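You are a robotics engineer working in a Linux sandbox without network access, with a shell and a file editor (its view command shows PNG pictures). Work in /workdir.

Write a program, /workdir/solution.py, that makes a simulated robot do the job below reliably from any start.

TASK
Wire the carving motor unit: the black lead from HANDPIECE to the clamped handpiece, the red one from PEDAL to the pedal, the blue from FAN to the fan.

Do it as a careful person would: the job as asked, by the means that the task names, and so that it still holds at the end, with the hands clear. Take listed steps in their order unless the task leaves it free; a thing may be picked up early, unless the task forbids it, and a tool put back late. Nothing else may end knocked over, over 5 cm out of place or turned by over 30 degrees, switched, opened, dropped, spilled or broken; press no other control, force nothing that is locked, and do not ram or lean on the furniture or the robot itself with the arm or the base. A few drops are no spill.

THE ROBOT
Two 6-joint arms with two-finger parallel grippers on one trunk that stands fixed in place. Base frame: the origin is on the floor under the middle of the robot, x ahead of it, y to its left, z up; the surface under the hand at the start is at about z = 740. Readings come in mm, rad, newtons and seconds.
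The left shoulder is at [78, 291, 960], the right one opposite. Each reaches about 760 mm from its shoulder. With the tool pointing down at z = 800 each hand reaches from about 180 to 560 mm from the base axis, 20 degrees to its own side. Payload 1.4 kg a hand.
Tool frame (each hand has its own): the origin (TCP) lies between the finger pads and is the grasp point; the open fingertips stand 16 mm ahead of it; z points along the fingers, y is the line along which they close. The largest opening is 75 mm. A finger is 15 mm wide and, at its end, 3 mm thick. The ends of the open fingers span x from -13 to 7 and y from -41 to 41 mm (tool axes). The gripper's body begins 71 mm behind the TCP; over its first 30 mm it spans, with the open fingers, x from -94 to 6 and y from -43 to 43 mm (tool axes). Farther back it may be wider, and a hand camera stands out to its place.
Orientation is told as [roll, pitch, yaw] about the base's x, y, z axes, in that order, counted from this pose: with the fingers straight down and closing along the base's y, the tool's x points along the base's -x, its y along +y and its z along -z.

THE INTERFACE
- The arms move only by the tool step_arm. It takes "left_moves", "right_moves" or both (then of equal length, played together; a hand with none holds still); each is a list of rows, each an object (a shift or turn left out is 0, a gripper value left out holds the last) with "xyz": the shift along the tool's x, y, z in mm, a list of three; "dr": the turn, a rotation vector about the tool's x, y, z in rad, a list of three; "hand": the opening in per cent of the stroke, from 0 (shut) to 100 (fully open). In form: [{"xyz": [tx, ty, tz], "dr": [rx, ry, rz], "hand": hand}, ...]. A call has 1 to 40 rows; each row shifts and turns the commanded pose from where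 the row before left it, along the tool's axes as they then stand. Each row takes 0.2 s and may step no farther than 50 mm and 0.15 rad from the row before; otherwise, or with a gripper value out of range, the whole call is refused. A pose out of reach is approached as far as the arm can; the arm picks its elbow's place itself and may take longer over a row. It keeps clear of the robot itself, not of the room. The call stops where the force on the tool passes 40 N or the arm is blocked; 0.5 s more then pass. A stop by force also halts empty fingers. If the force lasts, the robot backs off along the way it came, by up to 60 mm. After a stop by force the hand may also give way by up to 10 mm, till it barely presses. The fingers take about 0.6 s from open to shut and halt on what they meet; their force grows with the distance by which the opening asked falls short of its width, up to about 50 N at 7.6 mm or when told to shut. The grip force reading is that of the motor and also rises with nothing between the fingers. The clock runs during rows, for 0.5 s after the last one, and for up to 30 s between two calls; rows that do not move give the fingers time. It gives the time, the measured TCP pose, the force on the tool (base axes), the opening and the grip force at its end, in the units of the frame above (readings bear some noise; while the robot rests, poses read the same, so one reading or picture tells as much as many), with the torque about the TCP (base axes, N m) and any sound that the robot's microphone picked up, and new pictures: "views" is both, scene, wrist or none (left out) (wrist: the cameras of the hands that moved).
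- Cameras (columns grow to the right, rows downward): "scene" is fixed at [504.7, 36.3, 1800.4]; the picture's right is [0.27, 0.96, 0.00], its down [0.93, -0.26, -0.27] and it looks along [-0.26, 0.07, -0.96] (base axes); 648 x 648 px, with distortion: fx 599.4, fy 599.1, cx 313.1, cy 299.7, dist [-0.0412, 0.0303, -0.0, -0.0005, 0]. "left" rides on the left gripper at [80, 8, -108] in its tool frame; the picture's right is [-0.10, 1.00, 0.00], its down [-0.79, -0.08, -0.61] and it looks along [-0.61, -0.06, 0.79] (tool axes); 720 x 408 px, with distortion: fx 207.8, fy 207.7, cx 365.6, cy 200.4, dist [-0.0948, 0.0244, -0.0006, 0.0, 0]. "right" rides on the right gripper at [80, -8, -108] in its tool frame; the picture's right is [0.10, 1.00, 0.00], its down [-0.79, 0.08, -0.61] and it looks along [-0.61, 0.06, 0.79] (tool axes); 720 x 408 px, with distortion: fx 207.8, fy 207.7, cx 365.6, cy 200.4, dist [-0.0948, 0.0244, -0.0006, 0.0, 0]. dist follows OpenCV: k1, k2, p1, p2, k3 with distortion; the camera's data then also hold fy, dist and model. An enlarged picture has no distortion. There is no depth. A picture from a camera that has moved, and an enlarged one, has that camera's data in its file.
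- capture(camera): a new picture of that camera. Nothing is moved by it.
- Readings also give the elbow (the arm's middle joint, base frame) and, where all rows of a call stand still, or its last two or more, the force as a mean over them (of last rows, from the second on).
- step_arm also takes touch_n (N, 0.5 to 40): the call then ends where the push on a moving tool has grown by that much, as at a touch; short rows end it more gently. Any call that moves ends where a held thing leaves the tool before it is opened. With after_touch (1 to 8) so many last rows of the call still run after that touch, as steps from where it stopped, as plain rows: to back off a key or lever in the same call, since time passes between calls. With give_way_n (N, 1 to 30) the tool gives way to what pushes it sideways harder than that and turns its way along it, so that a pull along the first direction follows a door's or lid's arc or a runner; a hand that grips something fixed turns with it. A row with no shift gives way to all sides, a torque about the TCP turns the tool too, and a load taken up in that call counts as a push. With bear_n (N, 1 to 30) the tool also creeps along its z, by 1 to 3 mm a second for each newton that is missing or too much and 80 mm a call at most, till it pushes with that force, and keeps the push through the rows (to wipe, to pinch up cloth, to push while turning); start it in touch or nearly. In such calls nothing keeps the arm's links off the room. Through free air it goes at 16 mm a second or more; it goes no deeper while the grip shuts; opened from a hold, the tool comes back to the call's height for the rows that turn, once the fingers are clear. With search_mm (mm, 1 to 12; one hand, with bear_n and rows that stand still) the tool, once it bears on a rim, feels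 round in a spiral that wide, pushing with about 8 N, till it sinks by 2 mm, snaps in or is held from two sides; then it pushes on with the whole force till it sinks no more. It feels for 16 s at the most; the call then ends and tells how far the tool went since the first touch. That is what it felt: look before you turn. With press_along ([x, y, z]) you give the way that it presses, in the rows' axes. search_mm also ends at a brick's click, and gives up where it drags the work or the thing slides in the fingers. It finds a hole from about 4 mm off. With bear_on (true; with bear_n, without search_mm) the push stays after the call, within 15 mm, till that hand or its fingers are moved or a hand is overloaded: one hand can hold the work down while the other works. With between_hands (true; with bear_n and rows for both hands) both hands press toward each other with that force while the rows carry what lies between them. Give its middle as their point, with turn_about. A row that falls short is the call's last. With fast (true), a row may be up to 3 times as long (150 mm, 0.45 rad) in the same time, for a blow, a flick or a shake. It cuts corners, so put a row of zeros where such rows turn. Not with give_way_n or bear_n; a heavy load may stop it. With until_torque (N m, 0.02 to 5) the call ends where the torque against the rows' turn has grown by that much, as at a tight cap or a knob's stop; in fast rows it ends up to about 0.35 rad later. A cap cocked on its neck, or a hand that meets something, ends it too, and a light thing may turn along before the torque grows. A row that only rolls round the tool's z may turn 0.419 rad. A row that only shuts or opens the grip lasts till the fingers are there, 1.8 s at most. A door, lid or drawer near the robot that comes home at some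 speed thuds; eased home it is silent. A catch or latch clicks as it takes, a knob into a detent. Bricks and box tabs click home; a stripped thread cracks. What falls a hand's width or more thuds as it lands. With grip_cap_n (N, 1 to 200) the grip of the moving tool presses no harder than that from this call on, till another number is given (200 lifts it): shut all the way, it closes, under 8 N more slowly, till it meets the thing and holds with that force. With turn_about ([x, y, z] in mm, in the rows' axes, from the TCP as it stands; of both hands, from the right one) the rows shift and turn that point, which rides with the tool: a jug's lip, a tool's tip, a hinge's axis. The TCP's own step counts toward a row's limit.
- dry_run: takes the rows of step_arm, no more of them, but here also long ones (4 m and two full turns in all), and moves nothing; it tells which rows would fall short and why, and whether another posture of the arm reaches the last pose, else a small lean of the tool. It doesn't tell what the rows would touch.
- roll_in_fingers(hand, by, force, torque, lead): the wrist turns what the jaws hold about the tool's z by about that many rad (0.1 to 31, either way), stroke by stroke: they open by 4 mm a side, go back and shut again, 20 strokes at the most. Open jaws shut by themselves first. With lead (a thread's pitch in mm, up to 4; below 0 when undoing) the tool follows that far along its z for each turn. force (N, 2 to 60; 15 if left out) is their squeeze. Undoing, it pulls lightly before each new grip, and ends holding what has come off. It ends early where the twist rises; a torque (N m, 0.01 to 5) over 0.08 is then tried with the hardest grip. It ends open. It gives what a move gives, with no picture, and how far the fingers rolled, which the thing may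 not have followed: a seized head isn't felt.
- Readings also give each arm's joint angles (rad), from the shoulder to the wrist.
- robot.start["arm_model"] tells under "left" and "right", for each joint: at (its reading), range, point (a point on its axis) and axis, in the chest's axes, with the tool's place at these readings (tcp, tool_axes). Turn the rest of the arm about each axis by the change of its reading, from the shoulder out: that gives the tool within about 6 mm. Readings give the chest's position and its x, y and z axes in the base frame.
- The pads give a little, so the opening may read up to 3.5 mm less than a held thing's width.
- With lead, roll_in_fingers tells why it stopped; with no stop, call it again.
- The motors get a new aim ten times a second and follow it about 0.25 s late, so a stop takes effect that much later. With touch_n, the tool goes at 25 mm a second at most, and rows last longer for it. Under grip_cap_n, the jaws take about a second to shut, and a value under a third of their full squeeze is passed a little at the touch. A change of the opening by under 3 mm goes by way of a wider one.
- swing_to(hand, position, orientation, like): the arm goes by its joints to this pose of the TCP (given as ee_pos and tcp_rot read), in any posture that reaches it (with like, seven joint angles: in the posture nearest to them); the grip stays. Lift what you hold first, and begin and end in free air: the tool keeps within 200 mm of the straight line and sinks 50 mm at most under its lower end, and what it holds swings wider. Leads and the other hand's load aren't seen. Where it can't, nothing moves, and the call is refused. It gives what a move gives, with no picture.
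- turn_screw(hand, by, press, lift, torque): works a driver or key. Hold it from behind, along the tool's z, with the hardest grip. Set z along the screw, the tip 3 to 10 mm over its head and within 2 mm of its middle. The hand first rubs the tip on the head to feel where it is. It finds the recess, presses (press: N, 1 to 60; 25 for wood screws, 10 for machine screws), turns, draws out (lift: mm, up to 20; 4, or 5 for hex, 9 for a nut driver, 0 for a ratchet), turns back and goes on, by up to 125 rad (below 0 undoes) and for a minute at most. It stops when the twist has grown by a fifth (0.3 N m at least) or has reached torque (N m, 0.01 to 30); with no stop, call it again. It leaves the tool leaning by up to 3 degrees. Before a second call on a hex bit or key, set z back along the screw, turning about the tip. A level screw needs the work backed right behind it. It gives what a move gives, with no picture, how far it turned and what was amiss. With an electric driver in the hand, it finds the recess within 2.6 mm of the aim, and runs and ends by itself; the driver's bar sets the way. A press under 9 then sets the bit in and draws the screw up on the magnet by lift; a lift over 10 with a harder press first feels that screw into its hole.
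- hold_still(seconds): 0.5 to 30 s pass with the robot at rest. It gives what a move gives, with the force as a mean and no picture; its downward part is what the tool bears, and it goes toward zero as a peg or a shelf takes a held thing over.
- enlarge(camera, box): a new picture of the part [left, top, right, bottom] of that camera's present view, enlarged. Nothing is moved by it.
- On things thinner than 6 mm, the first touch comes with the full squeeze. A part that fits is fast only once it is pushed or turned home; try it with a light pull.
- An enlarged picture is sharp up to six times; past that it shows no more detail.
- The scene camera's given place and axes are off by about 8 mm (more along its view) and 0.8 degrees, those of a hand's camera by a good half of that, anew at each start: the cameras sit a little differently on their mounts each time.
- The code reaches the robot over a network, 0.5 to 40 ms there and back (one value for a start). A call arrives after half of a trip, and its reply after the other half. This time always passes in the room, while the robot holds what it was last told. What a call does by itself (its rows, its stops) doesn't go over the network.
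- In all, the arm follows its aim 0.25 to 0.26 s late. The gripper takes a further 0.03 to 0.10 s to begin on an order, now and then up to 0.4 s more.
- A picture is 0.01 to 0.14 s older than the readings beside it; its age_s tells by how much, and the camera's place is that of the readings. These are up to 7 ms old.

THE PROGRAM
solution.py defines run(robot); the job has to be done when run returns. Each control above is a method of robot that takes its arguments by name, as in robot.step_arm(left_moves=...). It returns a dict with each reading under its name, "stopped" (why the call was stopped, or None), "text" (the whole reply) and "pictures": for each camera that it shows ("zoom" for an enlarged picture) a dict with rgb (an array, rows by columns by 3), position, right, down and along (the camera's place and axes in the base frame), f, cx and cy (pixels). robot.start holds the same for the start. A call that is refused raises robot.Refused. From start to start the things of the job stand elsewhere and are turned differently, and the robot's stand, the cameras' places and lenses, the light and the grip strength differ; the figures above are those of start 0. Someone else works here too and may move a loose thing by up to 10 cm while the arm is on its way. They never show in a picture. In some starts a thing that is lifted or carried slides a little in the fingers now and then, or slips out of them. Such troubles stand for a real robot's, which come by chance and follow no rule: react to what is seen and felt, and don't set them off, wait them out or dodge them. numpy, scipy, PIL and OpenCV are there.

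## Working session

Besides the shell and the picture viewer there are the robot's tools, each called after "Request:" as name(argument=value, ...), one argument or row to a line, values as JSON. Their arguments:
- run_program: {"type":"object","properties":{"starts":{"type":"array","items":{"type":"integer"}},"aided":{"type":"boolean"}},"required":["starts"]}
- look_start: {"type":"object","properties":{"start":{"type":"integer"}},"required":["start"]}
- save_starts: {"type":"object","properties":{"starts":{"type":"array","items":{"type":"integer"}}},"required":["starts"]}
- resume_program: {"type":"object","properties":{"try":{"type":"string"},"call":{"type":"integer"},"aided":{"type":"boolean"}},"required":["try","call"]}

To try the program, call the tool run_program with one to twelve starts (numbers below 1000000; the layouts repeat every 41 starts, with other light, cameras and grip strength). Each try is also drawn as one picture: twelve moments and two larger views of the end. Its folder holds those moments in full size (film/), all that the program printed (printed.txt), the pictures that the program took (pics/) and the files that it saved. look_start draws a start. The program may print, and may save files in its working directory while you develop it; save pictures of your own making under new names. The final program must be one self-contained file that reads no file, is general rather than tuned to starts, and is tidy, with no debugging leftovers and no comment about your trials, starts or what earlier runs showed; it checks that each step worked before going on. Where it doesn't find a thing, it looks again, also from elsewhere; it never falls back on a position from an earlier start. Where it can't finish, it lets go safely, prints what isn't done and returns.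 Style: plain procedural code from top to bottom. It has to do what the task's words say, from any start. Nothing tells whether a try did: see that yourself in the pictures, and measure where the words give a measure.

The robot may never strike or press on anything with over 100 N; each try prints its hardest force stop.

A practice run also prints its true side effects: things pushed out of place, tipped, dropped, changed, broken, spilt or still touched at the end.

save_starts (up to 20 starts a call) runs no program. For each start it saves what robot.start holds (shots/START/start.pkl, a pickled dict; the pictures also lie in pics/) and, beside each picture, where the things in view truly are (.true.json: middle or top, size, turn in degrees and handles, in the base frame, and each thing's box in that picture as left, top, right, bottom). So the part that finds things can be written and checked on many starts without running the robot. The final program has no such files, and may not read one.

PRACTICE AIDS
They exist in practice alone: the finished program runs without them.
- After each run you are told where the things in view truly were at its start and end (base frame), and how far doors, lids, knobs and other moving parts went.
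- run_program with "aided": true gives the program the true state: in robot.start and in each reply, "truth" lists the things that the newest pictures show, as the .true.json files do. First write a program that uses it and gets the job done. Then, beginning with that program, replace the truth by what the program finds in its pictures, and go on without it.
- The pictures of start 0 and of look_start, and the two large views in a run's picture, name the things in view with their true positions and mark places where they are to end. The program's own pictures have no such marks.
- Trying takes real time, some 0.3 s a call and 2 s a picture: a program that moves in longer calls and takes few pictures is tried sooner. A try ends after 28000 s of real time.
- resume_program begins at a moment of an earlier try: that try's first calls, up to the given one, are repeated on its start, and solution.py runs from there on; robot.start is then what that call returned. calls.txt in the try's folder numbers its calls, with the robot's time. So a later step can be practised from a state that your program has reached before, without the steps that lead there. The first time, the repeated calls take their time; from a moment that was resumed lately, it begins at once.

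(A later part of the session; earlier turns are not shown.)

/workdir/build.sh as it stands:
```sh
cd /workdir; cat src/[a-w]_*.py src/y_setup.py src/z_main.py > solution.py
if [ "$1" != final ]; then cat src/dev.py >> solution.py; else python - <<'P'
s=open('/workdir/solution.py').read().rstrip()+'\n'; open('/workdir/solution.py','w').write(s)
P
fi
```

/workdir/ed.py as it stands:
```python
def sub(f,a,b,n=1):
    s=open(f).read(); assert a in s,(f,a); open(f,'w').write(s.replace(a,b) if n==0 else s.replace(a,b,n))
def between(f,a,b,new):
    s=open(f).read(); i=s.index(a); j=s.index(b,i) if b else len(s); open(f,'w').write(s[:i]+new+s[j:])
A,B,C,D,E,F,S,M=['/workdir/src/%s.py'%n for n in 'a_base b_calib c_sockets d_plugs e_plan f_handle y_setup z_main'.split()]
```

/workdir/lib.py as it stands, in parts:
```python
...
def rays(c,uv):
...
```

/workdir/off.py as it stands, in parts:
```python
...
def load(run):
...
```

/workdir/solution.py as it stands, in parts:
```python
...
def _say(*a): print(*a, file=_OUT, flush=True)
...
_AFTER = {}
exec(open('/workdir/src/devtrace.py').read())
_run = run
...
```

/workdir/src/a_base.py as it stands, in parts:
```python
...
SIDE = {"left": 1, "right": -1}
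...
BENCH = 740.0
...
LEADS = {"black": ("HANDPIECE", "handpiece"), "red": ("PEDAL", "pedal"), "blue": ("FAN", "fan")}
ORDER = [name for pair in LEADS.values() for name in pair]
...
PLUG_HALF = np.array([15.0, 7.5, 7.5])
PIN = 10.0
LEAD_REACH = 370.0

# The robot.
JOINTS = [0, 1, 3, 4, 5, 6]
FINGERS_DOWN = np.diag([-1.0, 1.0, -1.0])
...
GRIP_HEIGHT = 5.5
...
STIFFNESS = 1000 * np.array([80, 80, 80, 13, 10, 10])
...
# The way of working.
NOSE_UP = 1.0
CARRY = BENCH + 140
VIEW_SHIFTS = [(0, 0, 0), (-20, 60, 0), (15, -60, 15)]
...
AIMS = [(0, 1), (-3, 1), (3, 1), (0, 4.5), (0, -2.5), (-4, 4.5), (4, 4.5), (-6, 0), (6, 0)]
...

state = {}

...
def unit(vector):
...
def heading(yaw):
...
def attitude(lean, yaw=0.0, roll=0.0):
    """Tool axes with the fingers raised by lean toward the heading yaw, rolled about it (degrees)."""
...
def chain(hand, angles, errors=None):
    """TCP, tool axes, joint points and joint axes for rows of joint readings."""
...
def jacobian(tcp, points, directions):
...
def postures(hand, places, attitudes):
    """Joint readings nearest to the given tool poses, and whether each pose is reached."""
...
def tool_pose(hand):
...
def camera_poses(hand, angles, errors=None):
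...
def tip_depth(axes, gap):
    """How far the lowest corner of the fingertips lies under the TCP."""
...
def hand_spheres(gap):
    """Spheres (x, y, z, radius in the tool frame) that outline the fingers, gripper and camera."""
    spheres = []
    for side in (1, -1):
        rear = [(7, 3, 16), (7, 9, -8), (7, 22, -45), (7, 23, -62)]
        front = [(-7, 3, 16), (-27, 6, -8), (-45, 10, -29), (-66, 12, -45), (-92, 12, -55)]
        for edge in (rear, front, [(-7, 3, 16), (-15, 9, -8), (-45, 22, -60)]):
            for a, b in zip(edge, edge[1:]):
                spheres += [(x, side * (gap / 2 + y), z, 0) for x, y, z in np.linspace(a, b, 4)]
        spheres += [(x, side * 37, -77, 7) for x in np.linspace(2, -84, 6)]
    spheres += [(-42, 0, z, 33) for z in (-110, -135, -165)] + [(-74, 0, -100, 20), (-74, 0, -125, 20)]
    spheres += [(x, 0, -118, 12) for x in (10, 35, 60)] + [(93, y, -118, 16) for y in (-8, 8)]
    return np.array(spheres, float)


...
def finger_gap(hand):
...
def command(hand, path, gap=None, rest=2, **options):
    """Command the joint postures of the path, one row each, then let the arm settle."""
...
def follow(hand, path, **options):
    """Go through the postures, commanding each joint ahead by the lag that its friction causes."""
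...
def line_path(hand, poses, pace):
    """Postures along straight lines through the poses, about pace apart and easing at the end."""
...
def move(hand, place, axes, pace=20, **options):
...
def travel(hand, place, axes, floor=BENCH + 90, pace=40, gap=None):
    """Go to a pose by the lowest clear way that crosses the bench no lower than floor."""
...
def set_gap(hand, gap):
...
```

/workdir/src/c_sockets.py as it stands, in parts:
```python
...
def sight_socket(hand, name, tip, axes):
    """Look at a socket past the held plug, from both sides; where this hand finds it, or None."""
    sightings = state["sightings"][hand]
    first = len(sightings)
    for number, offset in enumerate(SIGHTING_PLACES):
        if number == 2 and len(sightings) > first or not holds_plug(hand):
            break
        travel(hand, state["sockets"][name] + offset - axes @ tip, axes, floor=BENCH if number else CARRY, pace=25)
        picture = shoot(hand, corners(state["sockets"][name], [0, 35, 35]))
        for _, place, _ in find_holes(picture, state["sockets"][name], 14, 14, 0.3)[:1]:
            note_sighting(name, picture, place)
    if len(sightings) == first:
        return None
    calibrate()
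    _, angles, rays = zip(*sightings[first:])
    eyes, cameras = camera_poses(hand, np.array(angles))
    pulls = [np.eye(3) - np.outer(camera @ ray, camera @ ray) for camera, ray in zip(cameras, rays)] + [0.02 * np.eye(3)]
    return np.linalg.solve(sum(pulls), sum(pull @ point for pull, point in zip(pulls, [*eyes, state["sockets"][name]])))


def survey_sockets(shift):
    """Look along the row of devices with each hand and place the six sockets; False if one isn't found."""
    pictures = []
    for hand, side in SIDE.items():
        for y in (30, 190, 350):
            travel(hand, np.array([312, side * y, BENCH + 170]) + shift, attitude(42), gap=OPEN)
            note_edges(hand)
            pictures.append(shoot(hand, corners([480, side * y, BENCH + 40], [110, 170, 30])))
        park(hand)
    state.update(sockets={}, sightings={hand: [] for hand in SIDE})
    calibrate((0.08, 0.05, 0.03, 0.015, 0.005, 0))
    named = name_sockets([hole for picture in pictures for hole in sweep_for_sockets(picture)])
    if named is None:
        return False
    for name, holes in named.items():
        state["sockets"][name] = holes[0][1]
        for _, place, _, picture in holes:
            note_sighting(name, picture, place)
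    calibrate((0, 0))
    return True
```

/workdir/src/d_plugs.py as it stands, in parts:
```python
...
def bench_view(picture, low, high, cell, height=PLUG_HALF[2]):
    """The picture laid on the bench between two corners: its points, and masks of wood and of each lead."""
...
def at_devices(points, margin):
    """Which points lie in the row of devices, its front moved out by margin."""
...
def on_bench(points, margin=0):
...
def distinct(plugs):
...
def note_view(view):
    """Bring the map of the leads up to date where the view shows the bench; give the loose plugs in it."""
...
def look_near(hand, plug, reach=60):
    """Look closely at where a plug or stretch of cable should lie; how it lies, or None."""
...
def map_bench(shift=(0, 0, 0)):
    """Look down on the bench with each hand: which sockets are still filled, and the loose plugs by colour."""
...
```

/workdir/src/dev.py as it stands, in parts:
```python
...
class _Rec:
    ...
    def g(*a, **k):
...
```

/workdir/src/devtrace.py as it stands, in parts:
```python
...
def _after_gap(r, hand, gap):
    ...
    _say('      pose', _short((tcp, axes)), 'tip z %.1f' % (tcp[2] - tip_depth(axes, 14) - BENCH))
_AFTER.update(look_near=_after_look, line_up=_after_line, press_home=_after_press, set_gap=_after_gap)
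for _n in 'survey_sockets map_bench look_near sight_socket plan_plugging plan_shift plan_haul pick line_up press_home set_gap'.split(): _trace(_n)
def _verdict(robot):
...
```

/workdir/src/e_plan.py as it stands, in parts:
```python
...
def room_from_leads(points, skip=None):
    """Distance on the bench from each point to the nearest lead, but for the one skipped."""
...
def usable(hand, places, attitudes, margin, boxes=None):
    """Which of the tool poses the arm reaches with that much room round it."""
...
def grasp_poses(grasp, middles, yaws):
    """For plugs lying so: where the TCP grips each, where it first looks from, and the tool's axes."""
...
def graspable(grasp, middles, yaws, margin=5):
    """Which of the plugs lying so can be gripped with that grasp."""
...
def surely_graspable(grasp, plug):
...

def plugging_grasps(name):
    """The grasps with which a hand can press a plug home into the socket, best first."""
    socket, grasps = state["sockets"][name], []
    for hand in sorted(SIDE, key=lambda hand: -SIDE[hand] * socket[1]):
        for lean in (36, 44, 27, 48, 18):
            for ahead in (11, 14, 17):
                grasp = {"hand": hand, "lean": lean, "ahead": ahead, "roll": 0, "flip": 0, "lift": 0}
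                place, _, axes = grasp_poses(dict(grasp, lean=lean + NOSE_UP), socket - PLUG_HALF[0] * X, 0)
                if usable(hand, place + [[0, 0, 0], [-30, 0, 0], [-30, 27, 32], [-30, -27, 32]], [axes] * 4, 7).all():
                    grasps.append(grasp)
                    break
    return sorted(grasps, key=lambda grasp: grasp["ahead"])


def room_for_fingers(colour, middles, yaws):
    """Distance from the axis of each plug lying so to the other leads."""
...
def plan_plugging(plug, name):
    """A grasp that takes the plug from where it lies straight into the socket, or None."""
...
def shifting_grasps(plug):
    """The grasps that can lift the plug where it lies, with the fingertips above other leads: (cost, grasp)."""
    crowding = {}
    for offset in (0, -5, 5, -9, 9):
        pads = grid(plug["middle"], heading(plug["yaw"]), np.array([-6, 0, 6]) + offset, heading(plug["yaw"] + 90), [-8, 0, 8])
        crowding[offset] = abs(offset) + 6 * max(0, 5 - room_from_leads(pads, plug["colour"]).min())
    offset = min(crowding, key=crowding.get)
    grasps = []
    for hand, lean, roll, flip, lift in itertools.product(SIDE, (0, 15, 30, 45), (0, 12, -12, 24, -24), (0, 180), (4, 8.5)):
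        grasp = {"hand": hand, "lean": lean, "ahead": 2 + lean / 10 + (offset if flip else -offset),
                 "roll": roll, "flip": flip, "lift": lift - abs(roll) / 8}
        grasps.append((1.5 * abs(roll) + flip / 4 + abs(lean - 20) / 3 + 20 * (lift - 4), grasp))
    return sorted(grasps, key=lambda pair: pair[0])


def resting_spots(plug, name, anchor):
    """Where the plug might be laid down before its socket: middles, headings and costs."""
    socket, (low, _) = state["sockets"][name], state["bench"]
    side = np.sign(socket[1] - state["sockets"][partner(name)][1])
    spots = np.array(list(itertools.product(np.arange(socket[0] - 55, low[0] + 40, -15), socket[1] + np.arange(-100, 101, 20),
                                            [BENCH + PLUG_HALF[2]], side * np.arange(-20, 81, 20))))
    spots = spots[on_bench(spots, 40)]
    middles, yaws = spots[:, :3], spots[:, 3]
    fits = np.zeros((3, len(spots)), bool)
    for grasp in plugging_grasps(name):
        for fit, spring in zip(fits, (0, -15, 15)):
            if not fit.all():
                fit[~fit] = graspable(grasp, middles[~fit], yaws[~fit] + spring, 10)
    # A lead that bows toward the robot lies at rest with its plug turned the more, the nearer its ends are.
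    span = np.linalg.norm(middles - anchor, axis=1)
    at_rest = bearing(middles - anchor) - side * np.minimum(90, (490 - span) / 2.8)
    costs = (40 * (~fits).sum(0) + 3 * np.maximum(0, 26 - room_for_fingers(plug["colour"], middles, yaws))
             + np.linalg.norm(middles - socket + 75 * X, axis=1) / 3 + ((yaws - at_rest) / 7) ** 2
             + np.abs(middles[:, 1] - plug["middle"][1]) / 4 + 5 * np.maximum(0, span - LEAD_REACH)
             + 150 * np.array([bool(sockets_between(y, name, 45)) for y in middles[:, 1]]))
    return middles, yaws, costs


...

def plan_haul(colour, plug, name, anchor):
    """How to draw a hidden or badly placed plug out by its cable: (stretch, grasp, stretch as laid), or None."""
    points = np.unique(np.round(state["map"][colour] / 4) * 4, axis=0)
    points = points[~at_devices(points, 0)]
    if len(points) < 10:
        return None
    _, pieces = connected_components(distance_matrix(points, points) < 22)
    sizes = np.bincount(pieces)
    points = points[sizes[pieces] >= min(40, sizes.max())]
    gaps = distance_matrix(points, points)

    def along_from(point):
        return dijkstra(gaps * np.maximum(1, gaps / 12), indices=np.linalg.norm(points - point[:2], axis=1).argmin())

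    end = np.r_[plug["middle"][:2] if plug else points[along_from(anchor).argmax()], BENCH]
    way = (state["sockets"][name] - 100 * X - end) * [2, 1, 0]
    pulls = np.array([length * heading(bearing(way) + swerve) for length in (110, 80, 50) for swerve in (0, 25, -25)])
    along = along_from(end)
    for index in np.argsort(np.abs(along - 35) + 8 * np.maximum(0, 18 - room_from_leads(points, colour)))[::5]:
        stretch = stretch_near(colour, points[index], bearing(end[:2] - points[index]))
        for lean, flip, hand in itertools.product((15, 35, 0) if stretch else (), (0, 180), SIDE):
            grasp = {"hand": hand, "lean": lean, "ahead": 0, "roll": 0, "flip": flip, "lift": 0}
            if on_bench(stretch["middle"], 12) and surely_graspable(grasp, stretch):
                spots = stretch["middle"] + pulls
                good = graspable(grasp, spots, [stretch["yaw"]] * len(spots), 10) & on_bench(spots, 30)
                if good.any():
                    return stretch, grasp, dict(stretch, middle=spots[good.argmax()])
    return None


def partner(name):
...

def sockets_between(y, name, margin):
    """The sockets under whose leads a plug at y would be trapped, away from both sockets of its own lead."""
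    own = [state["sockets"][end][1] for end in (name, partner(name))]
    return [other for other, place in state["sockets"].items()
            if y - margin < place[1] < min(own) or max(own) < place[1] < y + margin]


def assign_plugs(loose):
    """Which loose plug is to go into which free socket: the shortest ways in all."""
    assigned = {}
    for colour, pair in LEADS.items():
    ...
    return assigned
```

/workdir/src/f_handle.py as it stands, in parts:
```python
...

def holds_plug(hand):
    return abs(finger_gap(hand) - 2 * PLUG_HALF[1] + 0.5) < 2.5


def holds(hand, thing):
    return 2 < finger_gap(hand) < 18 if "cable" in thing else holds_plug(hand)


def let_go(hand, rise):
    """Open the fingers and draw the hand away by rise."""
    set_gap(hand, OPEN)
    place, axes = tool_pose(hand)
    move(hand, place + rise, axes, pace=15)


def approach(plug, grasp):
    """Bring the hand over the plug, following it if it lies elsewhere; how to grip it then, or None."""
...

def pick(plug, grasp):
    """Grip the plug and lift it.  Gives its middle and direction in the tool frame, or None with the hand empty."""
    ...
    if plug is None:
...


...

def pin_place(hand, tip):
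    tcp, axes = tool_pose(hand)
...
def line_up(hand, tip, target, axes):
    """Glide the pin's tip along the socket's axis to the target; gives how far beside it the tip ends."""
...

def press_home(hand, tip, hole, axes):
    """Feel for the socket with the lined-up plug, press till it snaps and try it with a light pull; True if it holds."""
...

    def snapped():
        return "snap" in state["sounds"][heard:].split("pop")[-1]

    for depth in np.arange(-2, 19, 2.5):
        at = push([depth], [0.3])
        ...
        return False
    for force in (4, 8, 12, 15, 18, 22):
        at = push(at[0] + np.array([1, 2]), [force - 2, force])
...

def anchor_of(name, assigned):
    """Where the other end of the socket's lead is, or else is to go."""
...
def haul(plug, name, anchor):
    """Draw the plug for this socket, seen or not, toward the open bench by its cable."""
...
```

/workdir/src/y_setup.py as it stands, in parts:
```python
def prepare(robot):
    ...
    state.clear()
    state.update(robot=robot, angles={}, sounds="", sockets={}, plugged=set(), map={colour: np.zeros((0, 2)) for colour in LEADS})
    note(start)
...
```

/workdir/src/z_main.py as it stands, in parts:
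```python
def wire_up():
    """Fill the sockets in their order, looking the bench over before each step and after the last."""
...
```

View /workdir/tmp/m1.png

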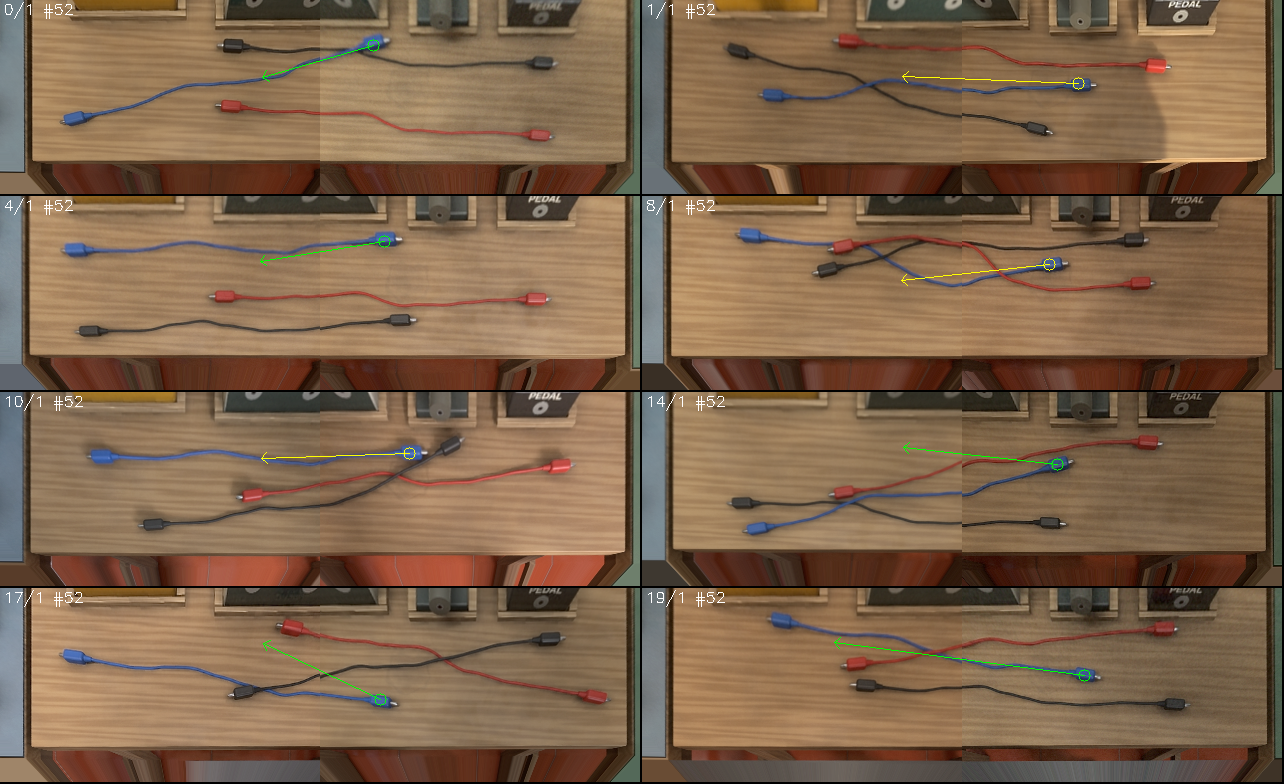

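```bash
cd /workdir && cp -r src src_016 && cat > e1.py <<'EOF'
exec(open('ed.py').read())
sub(A,'NOSE_UP = 1.0','NOSE_UP = 2.0')
between(A,'AIMS =','state = {}','''AIMS = [(0, 1), (0, 4.5), (-3, 1), (3, 1), (0, -2.5)]
PRESSES = [(4, 0), (8, 0), (12, 0), (15, 0), (15, 5), (17, 10), (19, 5), (19, -4)]
ROUNDS = 16

''')
sub(A,'LEAD_REACH = 370.0\n','LEAD_REACH = 370.0\n# How far away the other plug trails over the bench when one is held so high.\nTRAIL, TRAIL_HEIGHT = [295, 370, 410], [280, 200, 140]\n')
between(A,'        rear = [','        spheres += [(x, side * 37','''        rear = [(7, 3, 16), (7, 9, -8), (7, 22, -45), (7, 23, -62)]
        middle = [(-7, 3, 16), (-15, 9, -8), (-45, 22, -60)]
        for edge in (rear, middle, np.linspace((-13, 3, 16), (-94, 12, -55), 5)):
            for a, b in zip(edge, edge[1:]):
                spheres += [(x, side * (gap / 2 + y), z, 0) for x, y, z in np.linspace(a, b, 4)]
''')
between(C,'    pulls = [','def survey_sockets','''    rays = np.einsum("nij,nj->ni", cameras, rays)
    return np.mean(eyes + rays * (state["sockets"][name][0] - eyes[:, :1]) / rays[:, :1], axis=0)


''')
sub(E,'for ahead in (11, 14, 17)','for ahead in (15, 18)')
sub(E,'[axes] * 4, 7)','[axes] * 4, 5)')
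sub(E,'''    return sorted(grasps, key=lambda grasp: grasp["ahead"])''','''    return sorted(grasps, key=lambda grasp: (mishaps(grasp), grasp["ahead"]))''')
sub(E,'def plugging_grasps','''def mishaps(grasp):
    """How often a like grasp has failed since the last plug went in."""
    return sum(failed["hand"] == grasp["hand"] and abs(failed["lean"] - grasp["lean"]) < 4 for failed in state["failed"])


def plugging_grasps''')
sub(E,'abs(lean - 20) / 3 + 20 * (lift - 4), grasp','abs(lean - 15) / 3 + 20 * (lift - 4) + 25 * mishaps(grasp), grasp')
between(E,'def resting_spots','def plan_haul','''def resting_spots(plug, name):
    """Where the plug might be laid so that it can be gripped for its socket: middles, headings and costs."""
    forward, aside, turned = np.meshgrid([-240, -180, -120, -80, -50, -25, -10, 0, 30, 70, 110, 150],
                                         [-140, -105, -75, -50, -25, 0, 25, 50, 75, 105, 140], np.arange(-120, 121, 15))
    middles = plug["middle"] + np.outer(forward, heading(plug["yaw"])) + np.outer(aside, heading(plug["yaw"] + 90))
    yaws = plug["yaw"] + turned.ravel()
    # The springy cable trails behind a plug that is drawn aside, and turns one that is pushed back on it.
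    pushed, drawn = np.maximum(0, -forward), np.maximum(0, forward)
    trailing = np.degrees(np.arctan2(aside, 110 + np.abs(aside) / 2 + drawn))
    strain = np.abs(np.abs(turned - trailing) - 5 * np.sqrt(pushed))
    costs = (pushed + 0.5 * drawn + 0.6 * np.abs(aside) + 1.5 * strain).ravel()
    free = on_bench(middles, 40) & ~at_devices(middles, 20)
    fits = np.zeros(len(yaws), bool)
    for grasp in plugging_grasps(name):
        untried = free & ~fits & (np.cos(np.radians(yaws)) > -0.7)
        if untried.any():
            fits[untried] = graspable(grasp, middles[untried], yaws[untried], 14)
    costs += ndimage.convolve1d(1.0 - fits.reshape(turned.shape), [10, 45, 200, 45, 10]).ravel()
    costs += 6 * np.maximum(0, 28 - room_for_fingers(plug["colour"], middles, yaws))
    costs += 60 * strands_between(middles[:, 1], name, 20)
    if partner(name) in state["plugged"]:
        costs += 2 * np.maximum(0, np.linalg.norm(middles - state["sockets"][partner(name)] + 40 * X, axis=1) - LEAD_REACH)
    best = np.flatnonzero(free)[np.argsort(costs[free])[:200]]
    return middles[best], yaws[best], costs[best]


def plan_shift(plug, name):
    """How to lay the plug elsewhere, where it can be gripped for its socket: the grasp and the plug as laid, or None."""
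    middles, yaws, costs = resting_spots(plug, name)
    costs += 200 * (np.linalg.norm(middles - plug["middle"], axis=1) + np.abs(yaws - plug["yaw"]) < 30)
    best, least = None, np.inf
    for cost, grasp in shifting_grasps(plug):
        hopeful = np.flatnonzero(costs + cost < least)
        if len(hopeful) and surely_graspable(grasp, plug):
            hopeful = hopeful[graspable(dict(grasp, roll=0), middles[hopeful], yaws[hopeful], 8)]
            if len(hopeful):
                spot = hopeful[costs[hopeful].argmin()]
                best, least = (grasp, dict(plug, middle=middles[spot], yaw=yaws[spot])), cost + costs[spot]
    return best


''')
sub(E,'''    for index in np.argsort(np.abs(along - 35) + 8 * np.maximum(0, 18 - room_from_leads(points, colour)))[::5]:''',
'''    costs = np.abs(along_from(end) - 35) + 8 * np.maximum(0, 18 - room_from_leads(points, colour))
    for index in np.argsort(costs + 300 * strands_between(points[:, 1], name, 25))[::5]:''')
sub(E,'    along = along_from(end)\n','')
between(E,'def sockets_between','def assign_plugs','''def strands_between(y, name, margin=0):
    """How many plugged-in cable ends cross the bench between y and both sockets of this socket's lead."""
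    low, high = sorted(state["sockets"][end][1] for end in (name, partner(name)))
    strands, y = np.array([state["sockets"][other][1] for other in state["plugged"]]), np.asarray(y)[..., None]
    return ((y - margin < strands) & (strands < low) | (high < strands) & (strands < y + margin)).sum(-1)


''')
sub(S,'plugged=set(), map','plugged=set(), failed=[],\n                 map')

between(F,'def holds_plug','def let_go','''def holds_plug(hand):
    """Whether the fingers stand as far apart as a plug is wide, across its flats or its edges."""
    return 11.5 < finger_gap(hand) < 21


def holds(hand, thing):
    return 1.2 < finger_gap(hand) < 21 if "cable" in thing else holds_plug(hand)


def tip_height(hand):
    tcp, axes = tool_pose(hand)
    return tcp[2] - tip_depth(axes, 2 * PLUG_HALF[1]) - BENCH


''')
between(F,'def pick','def pin_place','''def straddle(plug, grasp):
    """Lower the open fingers round the plug; where its middle is, judged by where they meet the bench."""
    hand, middle = grasp["hand"], plug["middle"]
    place, over, axes = grasp_poses(grasp, middle, plug["yaw"])
    sight = camera_poses(hand, state["angles"][hand])[0][0] - middle
    move(hand, place + 0.3 * (over - place), axes, pace=15)
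    move(hand, place - (1 if grasp["lift"] else 6) * Z, axes, pace=6, rest=3)
    if grasp["lift"] or "cable" in plug:
        return middle
    # An arm that sags is nearer to the bench than it reads, and so is the plug along the line of sight.
    nearer = sight / sight[2] * np.clip(tip_height(hand) - 2, -3, 5)
    aim = place + nearer * Z
    for _ in range(2):
        miss = (tool_pose(hand)[0] - place - nearer) @ heading(plug["yaw"])
        if abs(miss) < 2:
            break
        aim = aim - 0.8 * miss * heading(plug["yaw"])
        follow(hand, line_path(hand, [(aim + 14 * Z, axes), (aim - 6 * Z, axes)], 6), rest=3)
    return middle + nearer


def pick(plug, grasp):
    """Grip the plug and lift it a little.  Gives its middle and direction in the tool frame, or None with the hand empty."""
    hand, plug = grasp["hand"], approach(plug, grasp)
    if plug is None:
        state["failed"].append(grasp)
        return None
    place, over, axes = grasp_poses(grasp, plug["middle"], plug["yaw"])
    middle = straddle(plug, grasp)
    gap = set_gap(hand, 0)
    tcp, held = tool_pose(hand)
    middle = np.r_[middle[:2], BENCH + tip_height(hand) + GRIP_HEIGHT + max(0, gap / 2 - PLUG_HALF[1])]
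    if holds(hand, plug):
        move(hand, place + 0.45 * (over - place), axes, pace=12)
        if holds(hand, plug):
            return (middle - tcp) @ held * [1, 0, 1], unit(heading(plug["yaw"]) @ held * [1, 0, 1])
    state["failed"].append(grasp)
    let_go(hand, over - tool_pose(hand)[0])
    return None


def lay_down(grasp, plug, floor=BENCH):
    """Lay what is held as plug tells, crossing the bench no lower than floor; how it then lies, or None."""
    hand = grasp["hand"]
    place, over, axes = grasp_poses(dict(grasp, roll=0), plug["middle"], plug["yaw"])
    height = min(CARRY, BENCH + 25 + 0.5 * np.linalg.norm((place - tool_pose(hand)[0])[:2]))
    travel(hand, place + 0.4 * (over - place), axes, floor=max(floor, height), pace=15)
    move(hand, place, axes, pace=10)
    let_go(hand, over - place)
    return look_near(hand, plug)


def draw_out(hand, name, lean):
    """Hold the plug high over the bench's end, so that the lead's other plug slides out from under the earlier leads."""
    home, (low, high) = state["sockets"][partner(name)], state["bench"]
    side = np.sign(state["sockets"][name][1] - home[1])
    end = home[1] - side * 15
    y = np.clip(end + side * TRAIL[-1], low[1] + 25, high[1] - 25)
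    middle = np.array([home[0] - 85, y, BENCH + np.interp(abs(y - end), TRAIL, TRAIL_HEIGHT)])
    for short, yaw, tilt in itertools.product((0, 40, 80, 120), (80, 60, 40, 20), (lean, lean - 15, lean + 15)):
        place, axes = middle - 15 * heading(side * yaw) - short * (side * Y + Z) / 2, attitude(tilt, side * yaw)
        if usable(hand, [place], [axes], 15)[0]:
            travel(hand, place, axes, floor=BENCH + 70, pace=15)
            return


''')
between(F,'def press_home','    def snapped','''def press_home(hand, tip, hole, lean):
    """Feel for the socket with the lined-up plug, press and rock it till it snaps, then try it with a light pull."""
    ahead = state["command"][hand] - state["angles"][hand]
    heard = len(state["sounds"])

    def push(depths, forces, rock=0):
        """Aim the tip at these depths, with the soft joints commanded ahead by what these forces bend them."""
        axes = attitude(min(lean + rock, STEEPEST))
        angles, _ = postures(hand, hole + np.outer(depths, X) - axes @ tip, [axes] * len(depths))
        tcp, now, points, directions = chain(hand, angles)
        bend = jacobian(tcp + now @ tip, points, directions)[:, 0] * np.array(forces)[:, None] / STIFFNESS
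        command(hand, angles + ahead + bend)
        return pin_place(hand, tip) - hole

''')
sub(A,'NOSE_UP = 2.0','NOSE_UP = 2.0\nSTEEPEST = 57.0')
between(F,'    for force in (4,','def anchor_of','''    for force, rock in PRESSES:
        at = push(at[0] + np.array([1, 2]), [force - 2, force], rock)
        if snapped() or np.linalg.norm(at[1:]) > 6 or state["reply"]["stopped"]:
            break
    seated = push(at[0] - np.array([0.1, 0.25]) * force, [force / 2, 0], rock)[0]
    if not snapped():
        return False
    pulled = push([seated - 1], [-3], rock)[0]
    push([seated], [0], rock)
    return snapped() and pulled > seated - 4


def plug_in(hand, name, grip):
    """Carry the held plug to the socket and press it in; True once it has snapped in and is let go."""
    middle, direction = grip
    tip = middle + (PLUG_HALF[0] + PIN) * direction
    lean = np.degrees(np.arctan2(direction[2], -direction[0])) + NOSE_UP
    socket = sight_socket(hand, name, tip, attitude(lean))
    for across, up in AIMS:
        if socket is None or not holds_plug(hand):
            break
        hole = socket + [0, SIDE[hand] * across, up]
        miss = line_up(hand, tip, hole - 7 * X, attitude(lean))
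        if miss < 4 and holds_plug(hand) and press_home(hand, tip, hole, lean):
            state["plugged"].add(name)
            state["failed"].clear()
            let_go(hand, np.array([-15, 0, 60]))
            return True
        place, now = tool_pose(hand)
        move(hand, place + (hole - pin_place(hand, tip) - 18) * X, now, pace=8, rest=0)
    return False


''')
sub(F,'np.arange(-2, 19, 2.5)','np.arange(-4, 19, 2.5)')
sub(A,'AIMS = [(0, 1), (0, 4.5), (-3, 1), (3, 1), (0, -2.5)]','AIMS = [(1, 1), (1, 4.5), (-2, 1), (4, 1), (1, -2.5)]')
between(F,'def anchor_of',None,'''def haul(name, assigned):
    """Draw the plug for this socket, seen or not, toward the open bench by its cable."""
    colour, other = next(colour for colour, pair in LEADS.items() if name in pair), partner(name)
    anchor = assigned[other]["middle"] if other in assigned else state["sockets"][other] - 40 * X
    plan = plan_haul(colour, assigned.get(name), name, anchor)
    if plan and pick(*plan[:2]):
        lay_down(*plan[1:])


def is_trapped(name, assigned):
    """Whether the plug for this free socket lies, or unseen may lie, beyond a lead that is plugged in."""
    if name in assigned:
        return bool(strands_between(assigned[name]["middle"][1], name, 30))
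    return name not in state["plugged"] and bool(state["plugged"])


def connect(name, assigned, lay_first):
    """Take the plug into the socket, laying it elsewhere first if it can't be gripped for that as it lies."""
    plug = assigned[name]
    grasp = None if lay_first else plan_plugging(plug, name)
    if grasp is None:
        plan = plan_shift(plug, name)
        if plan is None:
            haul(name, assigned)
        plug = plan and pick(plug, plan[0]) and lay_down(*plan)
        grasp = plug and plan_plugging(plug, name)
    grip = grasp and pick(plug, grasp)
    if not grip:
        return
    if is_trapped(partner(name), assigned):
        draw_out(grasp["hand"], name, grasp["lean"])
    if not plug_in(grasp["hand"], name, grip):
        state["failed"].append(grasp)
        below = dict(plug, middle=np.r_[state["sockets"][name][:2] - [70, 0], plug["middle"][2]], yaw=0)
        middles, yaws, costs = resting_spots(below, name)
        spot = np.argmin(costs + 1000 * ~graspable(grasp, middles, yaws, 8))
        lay_down(grasp, dict(plug, middle=middles[spot], yaw=yaws[spot]), floor=BENCH + 70)


''')
between(M,'def wire_up','def run','''def next_socket(assigned, tries):
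    """The socket to fill next: of the first unfinished lead, the one whose plug is easier to take."""
    def difficulty(name):
        if name not in assigned:
            return 2500 + 300 * tries[name]
        return (1500 * is_trapped(name, assigned) + 500 * (plan_plugging(assigned[name], name) is None) + 300 * tries[name]
                + abs(assigned[name]["middle"][1] - state["sockets"][name][1]))

    for pair in LEADS.values():
        free = [name for name in pair if name not in state["plugged"]]
        if free:
            return min(free, key=difficulty)
    return None


def wire_up():
    """Plug the leads in, one after the other, looking the bench over before each step and after the last."""
    tries, view = dict.fromkeys(ORDER, 0), 0
    for _ in range(ROUNDS):
        assigned = assign_plugs(map_bench(VIEW_SHIFTS[view % len(VIEW_SHIFTS)]))
        name = next_socket(assigned, tries)
        if name is None:
            return
        tries[name] += 1
        view = 0 if name in assigned else view + 1
        if view == 1:
            continue
        if view or tries[name] % 4 == 0 or tries[name] < 3 and strands_between(assigned[name]["middle"][1], name) > 1:
            haul(name, assigned)
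        else:
            connect(name, assigned, lay_first=tries[name] % 4 == 3)


''')
EOF
python e1.py && cat > t27.py <<'EOF'
exec(open('off.py').read())
for run in sorted(glob.glob('runs/016_*'))+['runs/012_start12']:
    d,pics=load(run[5:])
    M=[e for e in pics if e['by']=='map_bench']; P=[]
    state['map']={c:np.zeros((0,2)) for c in LEADS}
    for e in M[2:4]:
        state.update(errors=e['errors'],sockets=e['sockets'],plugged=e['plugged'])
        S=np.array(list(state['sockets'].values())); low,high=S.min(0)-[260,220,0],S.max(0)+[0,260,0]
        P+=note_view(bench_view(e['pic'],low,high,1))
    a=assign_plugs({c:distinct([p for p in P if p['colour']==c])[:2] for c in LEADS})
    print(run[9:],[' '.join('%s%d/%d'%(g['hand'][0],g['lean'],g['ahead']) for g in plugging_grasps(n)[:4]) for n in ORDER])
    for n in ORDER:
        p=a[n]
        if plan_plugging(p,n): continue
        t=time.time(); r=plan_shift(p,n)
        print('   ',n,p['middle'][:2].round(),p['yaw'],r and (list(r[0].values()),(r[1]['middle']-p['middle'])[:2].round(),r[1]['yaw']),'%.1fs'%(time.time()-t))
EOF
python t27.py
```

```text
start0 ['l44/15 l48/15 r44/15 r48/15', 'r36/15 r44/15 r27/15 r48/15', 'l48/15 r48/15 l44/18 r44/18', 'r36/15 r44/15 r48/15 r27/18', 'l44/15 l48/15 r48/15', 'l48/15 l44/18']
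    HANDPIECE [415. 212.] 84.0 (['right', 45, 6.5, -12, 0, 2.5], array([ -1., -10.]), np.float64(39.0)) 0.7s
    pedal [ 282. -246.] -94.5 (['left', 30, 5.0, 0, 0, 4.0], array([26.,  8.]), np.float64(-64.5)) 0.5s
    FAN [422.   2.] -72.0 (['left', 15, 3.5, 12, 0, 2.5], array([-74., -14.]), np.float64(-87.0)) 0.6s
start1 ['r44/15 r48/15 l44/15 l48/15', 'r36/15 r44/15 r27/15 r48/15', 'r44/15 r48/15 l44/15 l48/15', 'r36/15 r44/15 r48/15 r27/18', 'l44/15 l48/15 r44/15 r48/15', 'l48/15 l44/18']
    handpiece [ 294. -180.] -105.0 (['left', 30, 5.0, 0, 0, 4.0], array([ 6., 24.]), np.float64(-60.0)) 0.6s
    PEDAL [426. 101.] 82.5 (['right', 30, 5.0, -12, 0, 2.5], array([-26.,  -7.]), np.float64(67.5)) 0.7s
    fan [345. 216.] 87.0 (['left', 15, 3.5, 0, 0, 4.0], array([ 2., 30.]), np.float64(57.0)) 0.5s
start10 ['r44/15 r48/15 l44/15 l48/15', 'r36/15 r44/15 r27/15 r48/15', 'r44/15 r48/15 l44/15 l48/15', 'r36/15 r44/15 r48/15 r27/18', 'l44/15 l48/15 r44/15 r48/15', 'l48/15 l44/18']
    handpiece [ 500. -259.] -61.5 (['right', 15, 3.5, 24, 0, 1.0], array([-22., -12.]), np.float64(-76.5)) 0.9s
    FAN [ 493. -207.] -88.5 (['right', 30, 5.0, 0, 0, 4.0], array([-1., 25.]), np.float64(-73.5)) 0.6s
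    fan [487. 256.] 90.0 (['left', 30, 5.0, -12, 0, 2.5], array([  0., -10.]), np.float64(60.0)) 0.6s
start14 ['l44/15 l48/15', 'r36/15 r44/15 r27/15 r48/15', 'l44/15 l48/15 r44/15 r48/15', 'r36/15 r44/15 r48/15 r27/18', 'l44/15 l48/15', 'l48/15 l44/18']
    PEDAL [427. 308.] 97.5 (['left', 15, 3.5, 0, 0, 4.0], array([51., -3.]), np.float64(52.5)) 0.5s
    pedal [ 501. -147.] -93.0 (['left', 45, 6.5, 12, 0, 2.5], array([ 1., 10.]), np.float64(-63.0)) 0.8s
start17 ['l44/15 l48/15 r44/15 r48/15', 'r18/15 l18/15', 'l48/15 r48/15 l44/18 r44/18', 'r36/15 r44/15 r48/15 r27/18', 'l44/15 l48/15 r44/15 r48/15', 'l48/15 l44/18']
    HANDPIECE [271. 196.] 93.0 (['right', 30, 5.0, 0, 0, 4.0], array([50.,  3.]), np.float64(78.0)) 0.6s
    handpiece [ 351. -258.] -85.5 (['right', 15, 3.5, 0, 0, 4.0], array([-4., 50.]), np.float64(-55.5)) 0.4s
    PEDAL [369. 124.] 75.0 (['right', 30, 5.0, -12, 0, 2.5], array([-27.,  -3.]), np.float64(60.0)) 0.7s
start19 ['l44/15 l48/15 r44/15 r48/15', 'r18/15 l18/15', 'l44/15 l48/15 r44/15 r48/15', 'r36/15 r44/15 r48/15 r27/18', 'l44/15 l48/15 r44/15 r48/15', 'l48/15 l44/18']
    handpiece [ 251. -239.] -93.0 (['left', 30, 5.0, 0, 0, 4.0], array([75., -4.]), np.float64(-63.0)) 0.4s
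    pedal [ 365. -224.] -88.5 (['right', 15, 3.5, 12, 0, 2.5], array([-25.,   9.]), np.float64(-58.5)) 0.6s
    fan [378. 348.] 76.5 (['left', 45, 6.5, -12, 0, 2.5], array([-27.,  -4.]), np.float64(61.5)) 0.6s
start4 ['r44/15 r48/15 l44/15 l48/15', 'r36/15 r44/15 r27/15 r48/15', 'r44/15 r48/15 l44/15 l48/15', 'r36/15 r44/15 r48/15 r27/18', 'l44/15 l48/15 r44/15 r48/15', 'l48/15 l44/18']
    handpiece [ 349. -191.] -87.0 (['right', 15, 3.5, 0, 0, 4.0], array([75.,  4.]), np.float64(-57.0)) 0.6s
    FAN [ 470. -167.] -85.5 (['right', 15, 3.5, 12, 0, 2.5], array([-26.,   8.]), np.float64(-70.5)) 0.6s
    fan [455. 294.] 90.0 (['left', 30, 5.0, -12, 0, 2.5], array([  0., -10.]), np.float64(45.0)) 0.5s
start8 ['l44/15 l48/15 r44/15 r48/15', 'r36/15 r44/15 r27/15 r48/15', 'r44/15 r48/15 l44/15 l48/15', 'r36/15 r44/15 r48/15 r27/18', 'l44/15 l48/15 r44/15 r48/15', 'l48/15 l44/18']
    PEDAL [415. 158.] 100.5 (['right', 30, 5.0, -12, 0, 2.5], array([-72., -24.]), np.float64(100.5)) 0.7s
    fan [432. 297.] 82.5 (['left', 45, 6.5, -24, 0, 1.0], array([ -3., -25.]), np.float64(52.5)) 0.6s
start12 ['l44/15 l48/15', 'r36/15 r44/15 r27/15 r48/15', 'l48/15 r48/15 l44/18 r44/18', 'r36/15 r44/15 r48/15 r27/18', 'l44/15 l48/15', 'l48/15 l44/18']
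    handpiece [ 464. -156.] -73.5 (['right', 15, 3.5, 0, 0, 4.0], array([24.,  7.]), np.float64(-58.5)) 0.8s
    pedal [ 436. -267.] -96.0 (['right', 15, 3.5, 0, 0, 4.0], array([26.,  7.]), np.float64(-66.0)) 0.5s
    FAN [414.  30.] -108.0 (['left', 15, 3.5, 0, 0, 4.0], array([-21.,  17.]), np.float64(-93.0)) 0.6s
    fan [527. 478.] 73.5 (['left', 45, 6.5, -12, 0, 2.5], array([ -3., -10.]), np.float64(43.5)) 0.6s
```

```bash
cd /workdir && python - <<'EOF'
exec(open('ed.py').read())
T='src/devtrace.py'
sub(T,'plan_plugging plan_shift plan_haul pick','next_socket plan_shift plan_haul straddle draw_out pick')
sub(T,'_AFTER.update(','''def _after_pick(r, plug, grasp): _say('      grasp', list(grasp.values()))
_AFTER.update(pick=_after_pick, draw_out=lambda r, hand, *a: _after_gap(r, hand, 0), ''')
EOF
sh build.sh && python -c "import ast;ast.parse(open('/workdir/solution.py').read())" && python -m pyflakes solution.py 2>&1 | head
```

```text
python3.13: No module named pyflakes
```

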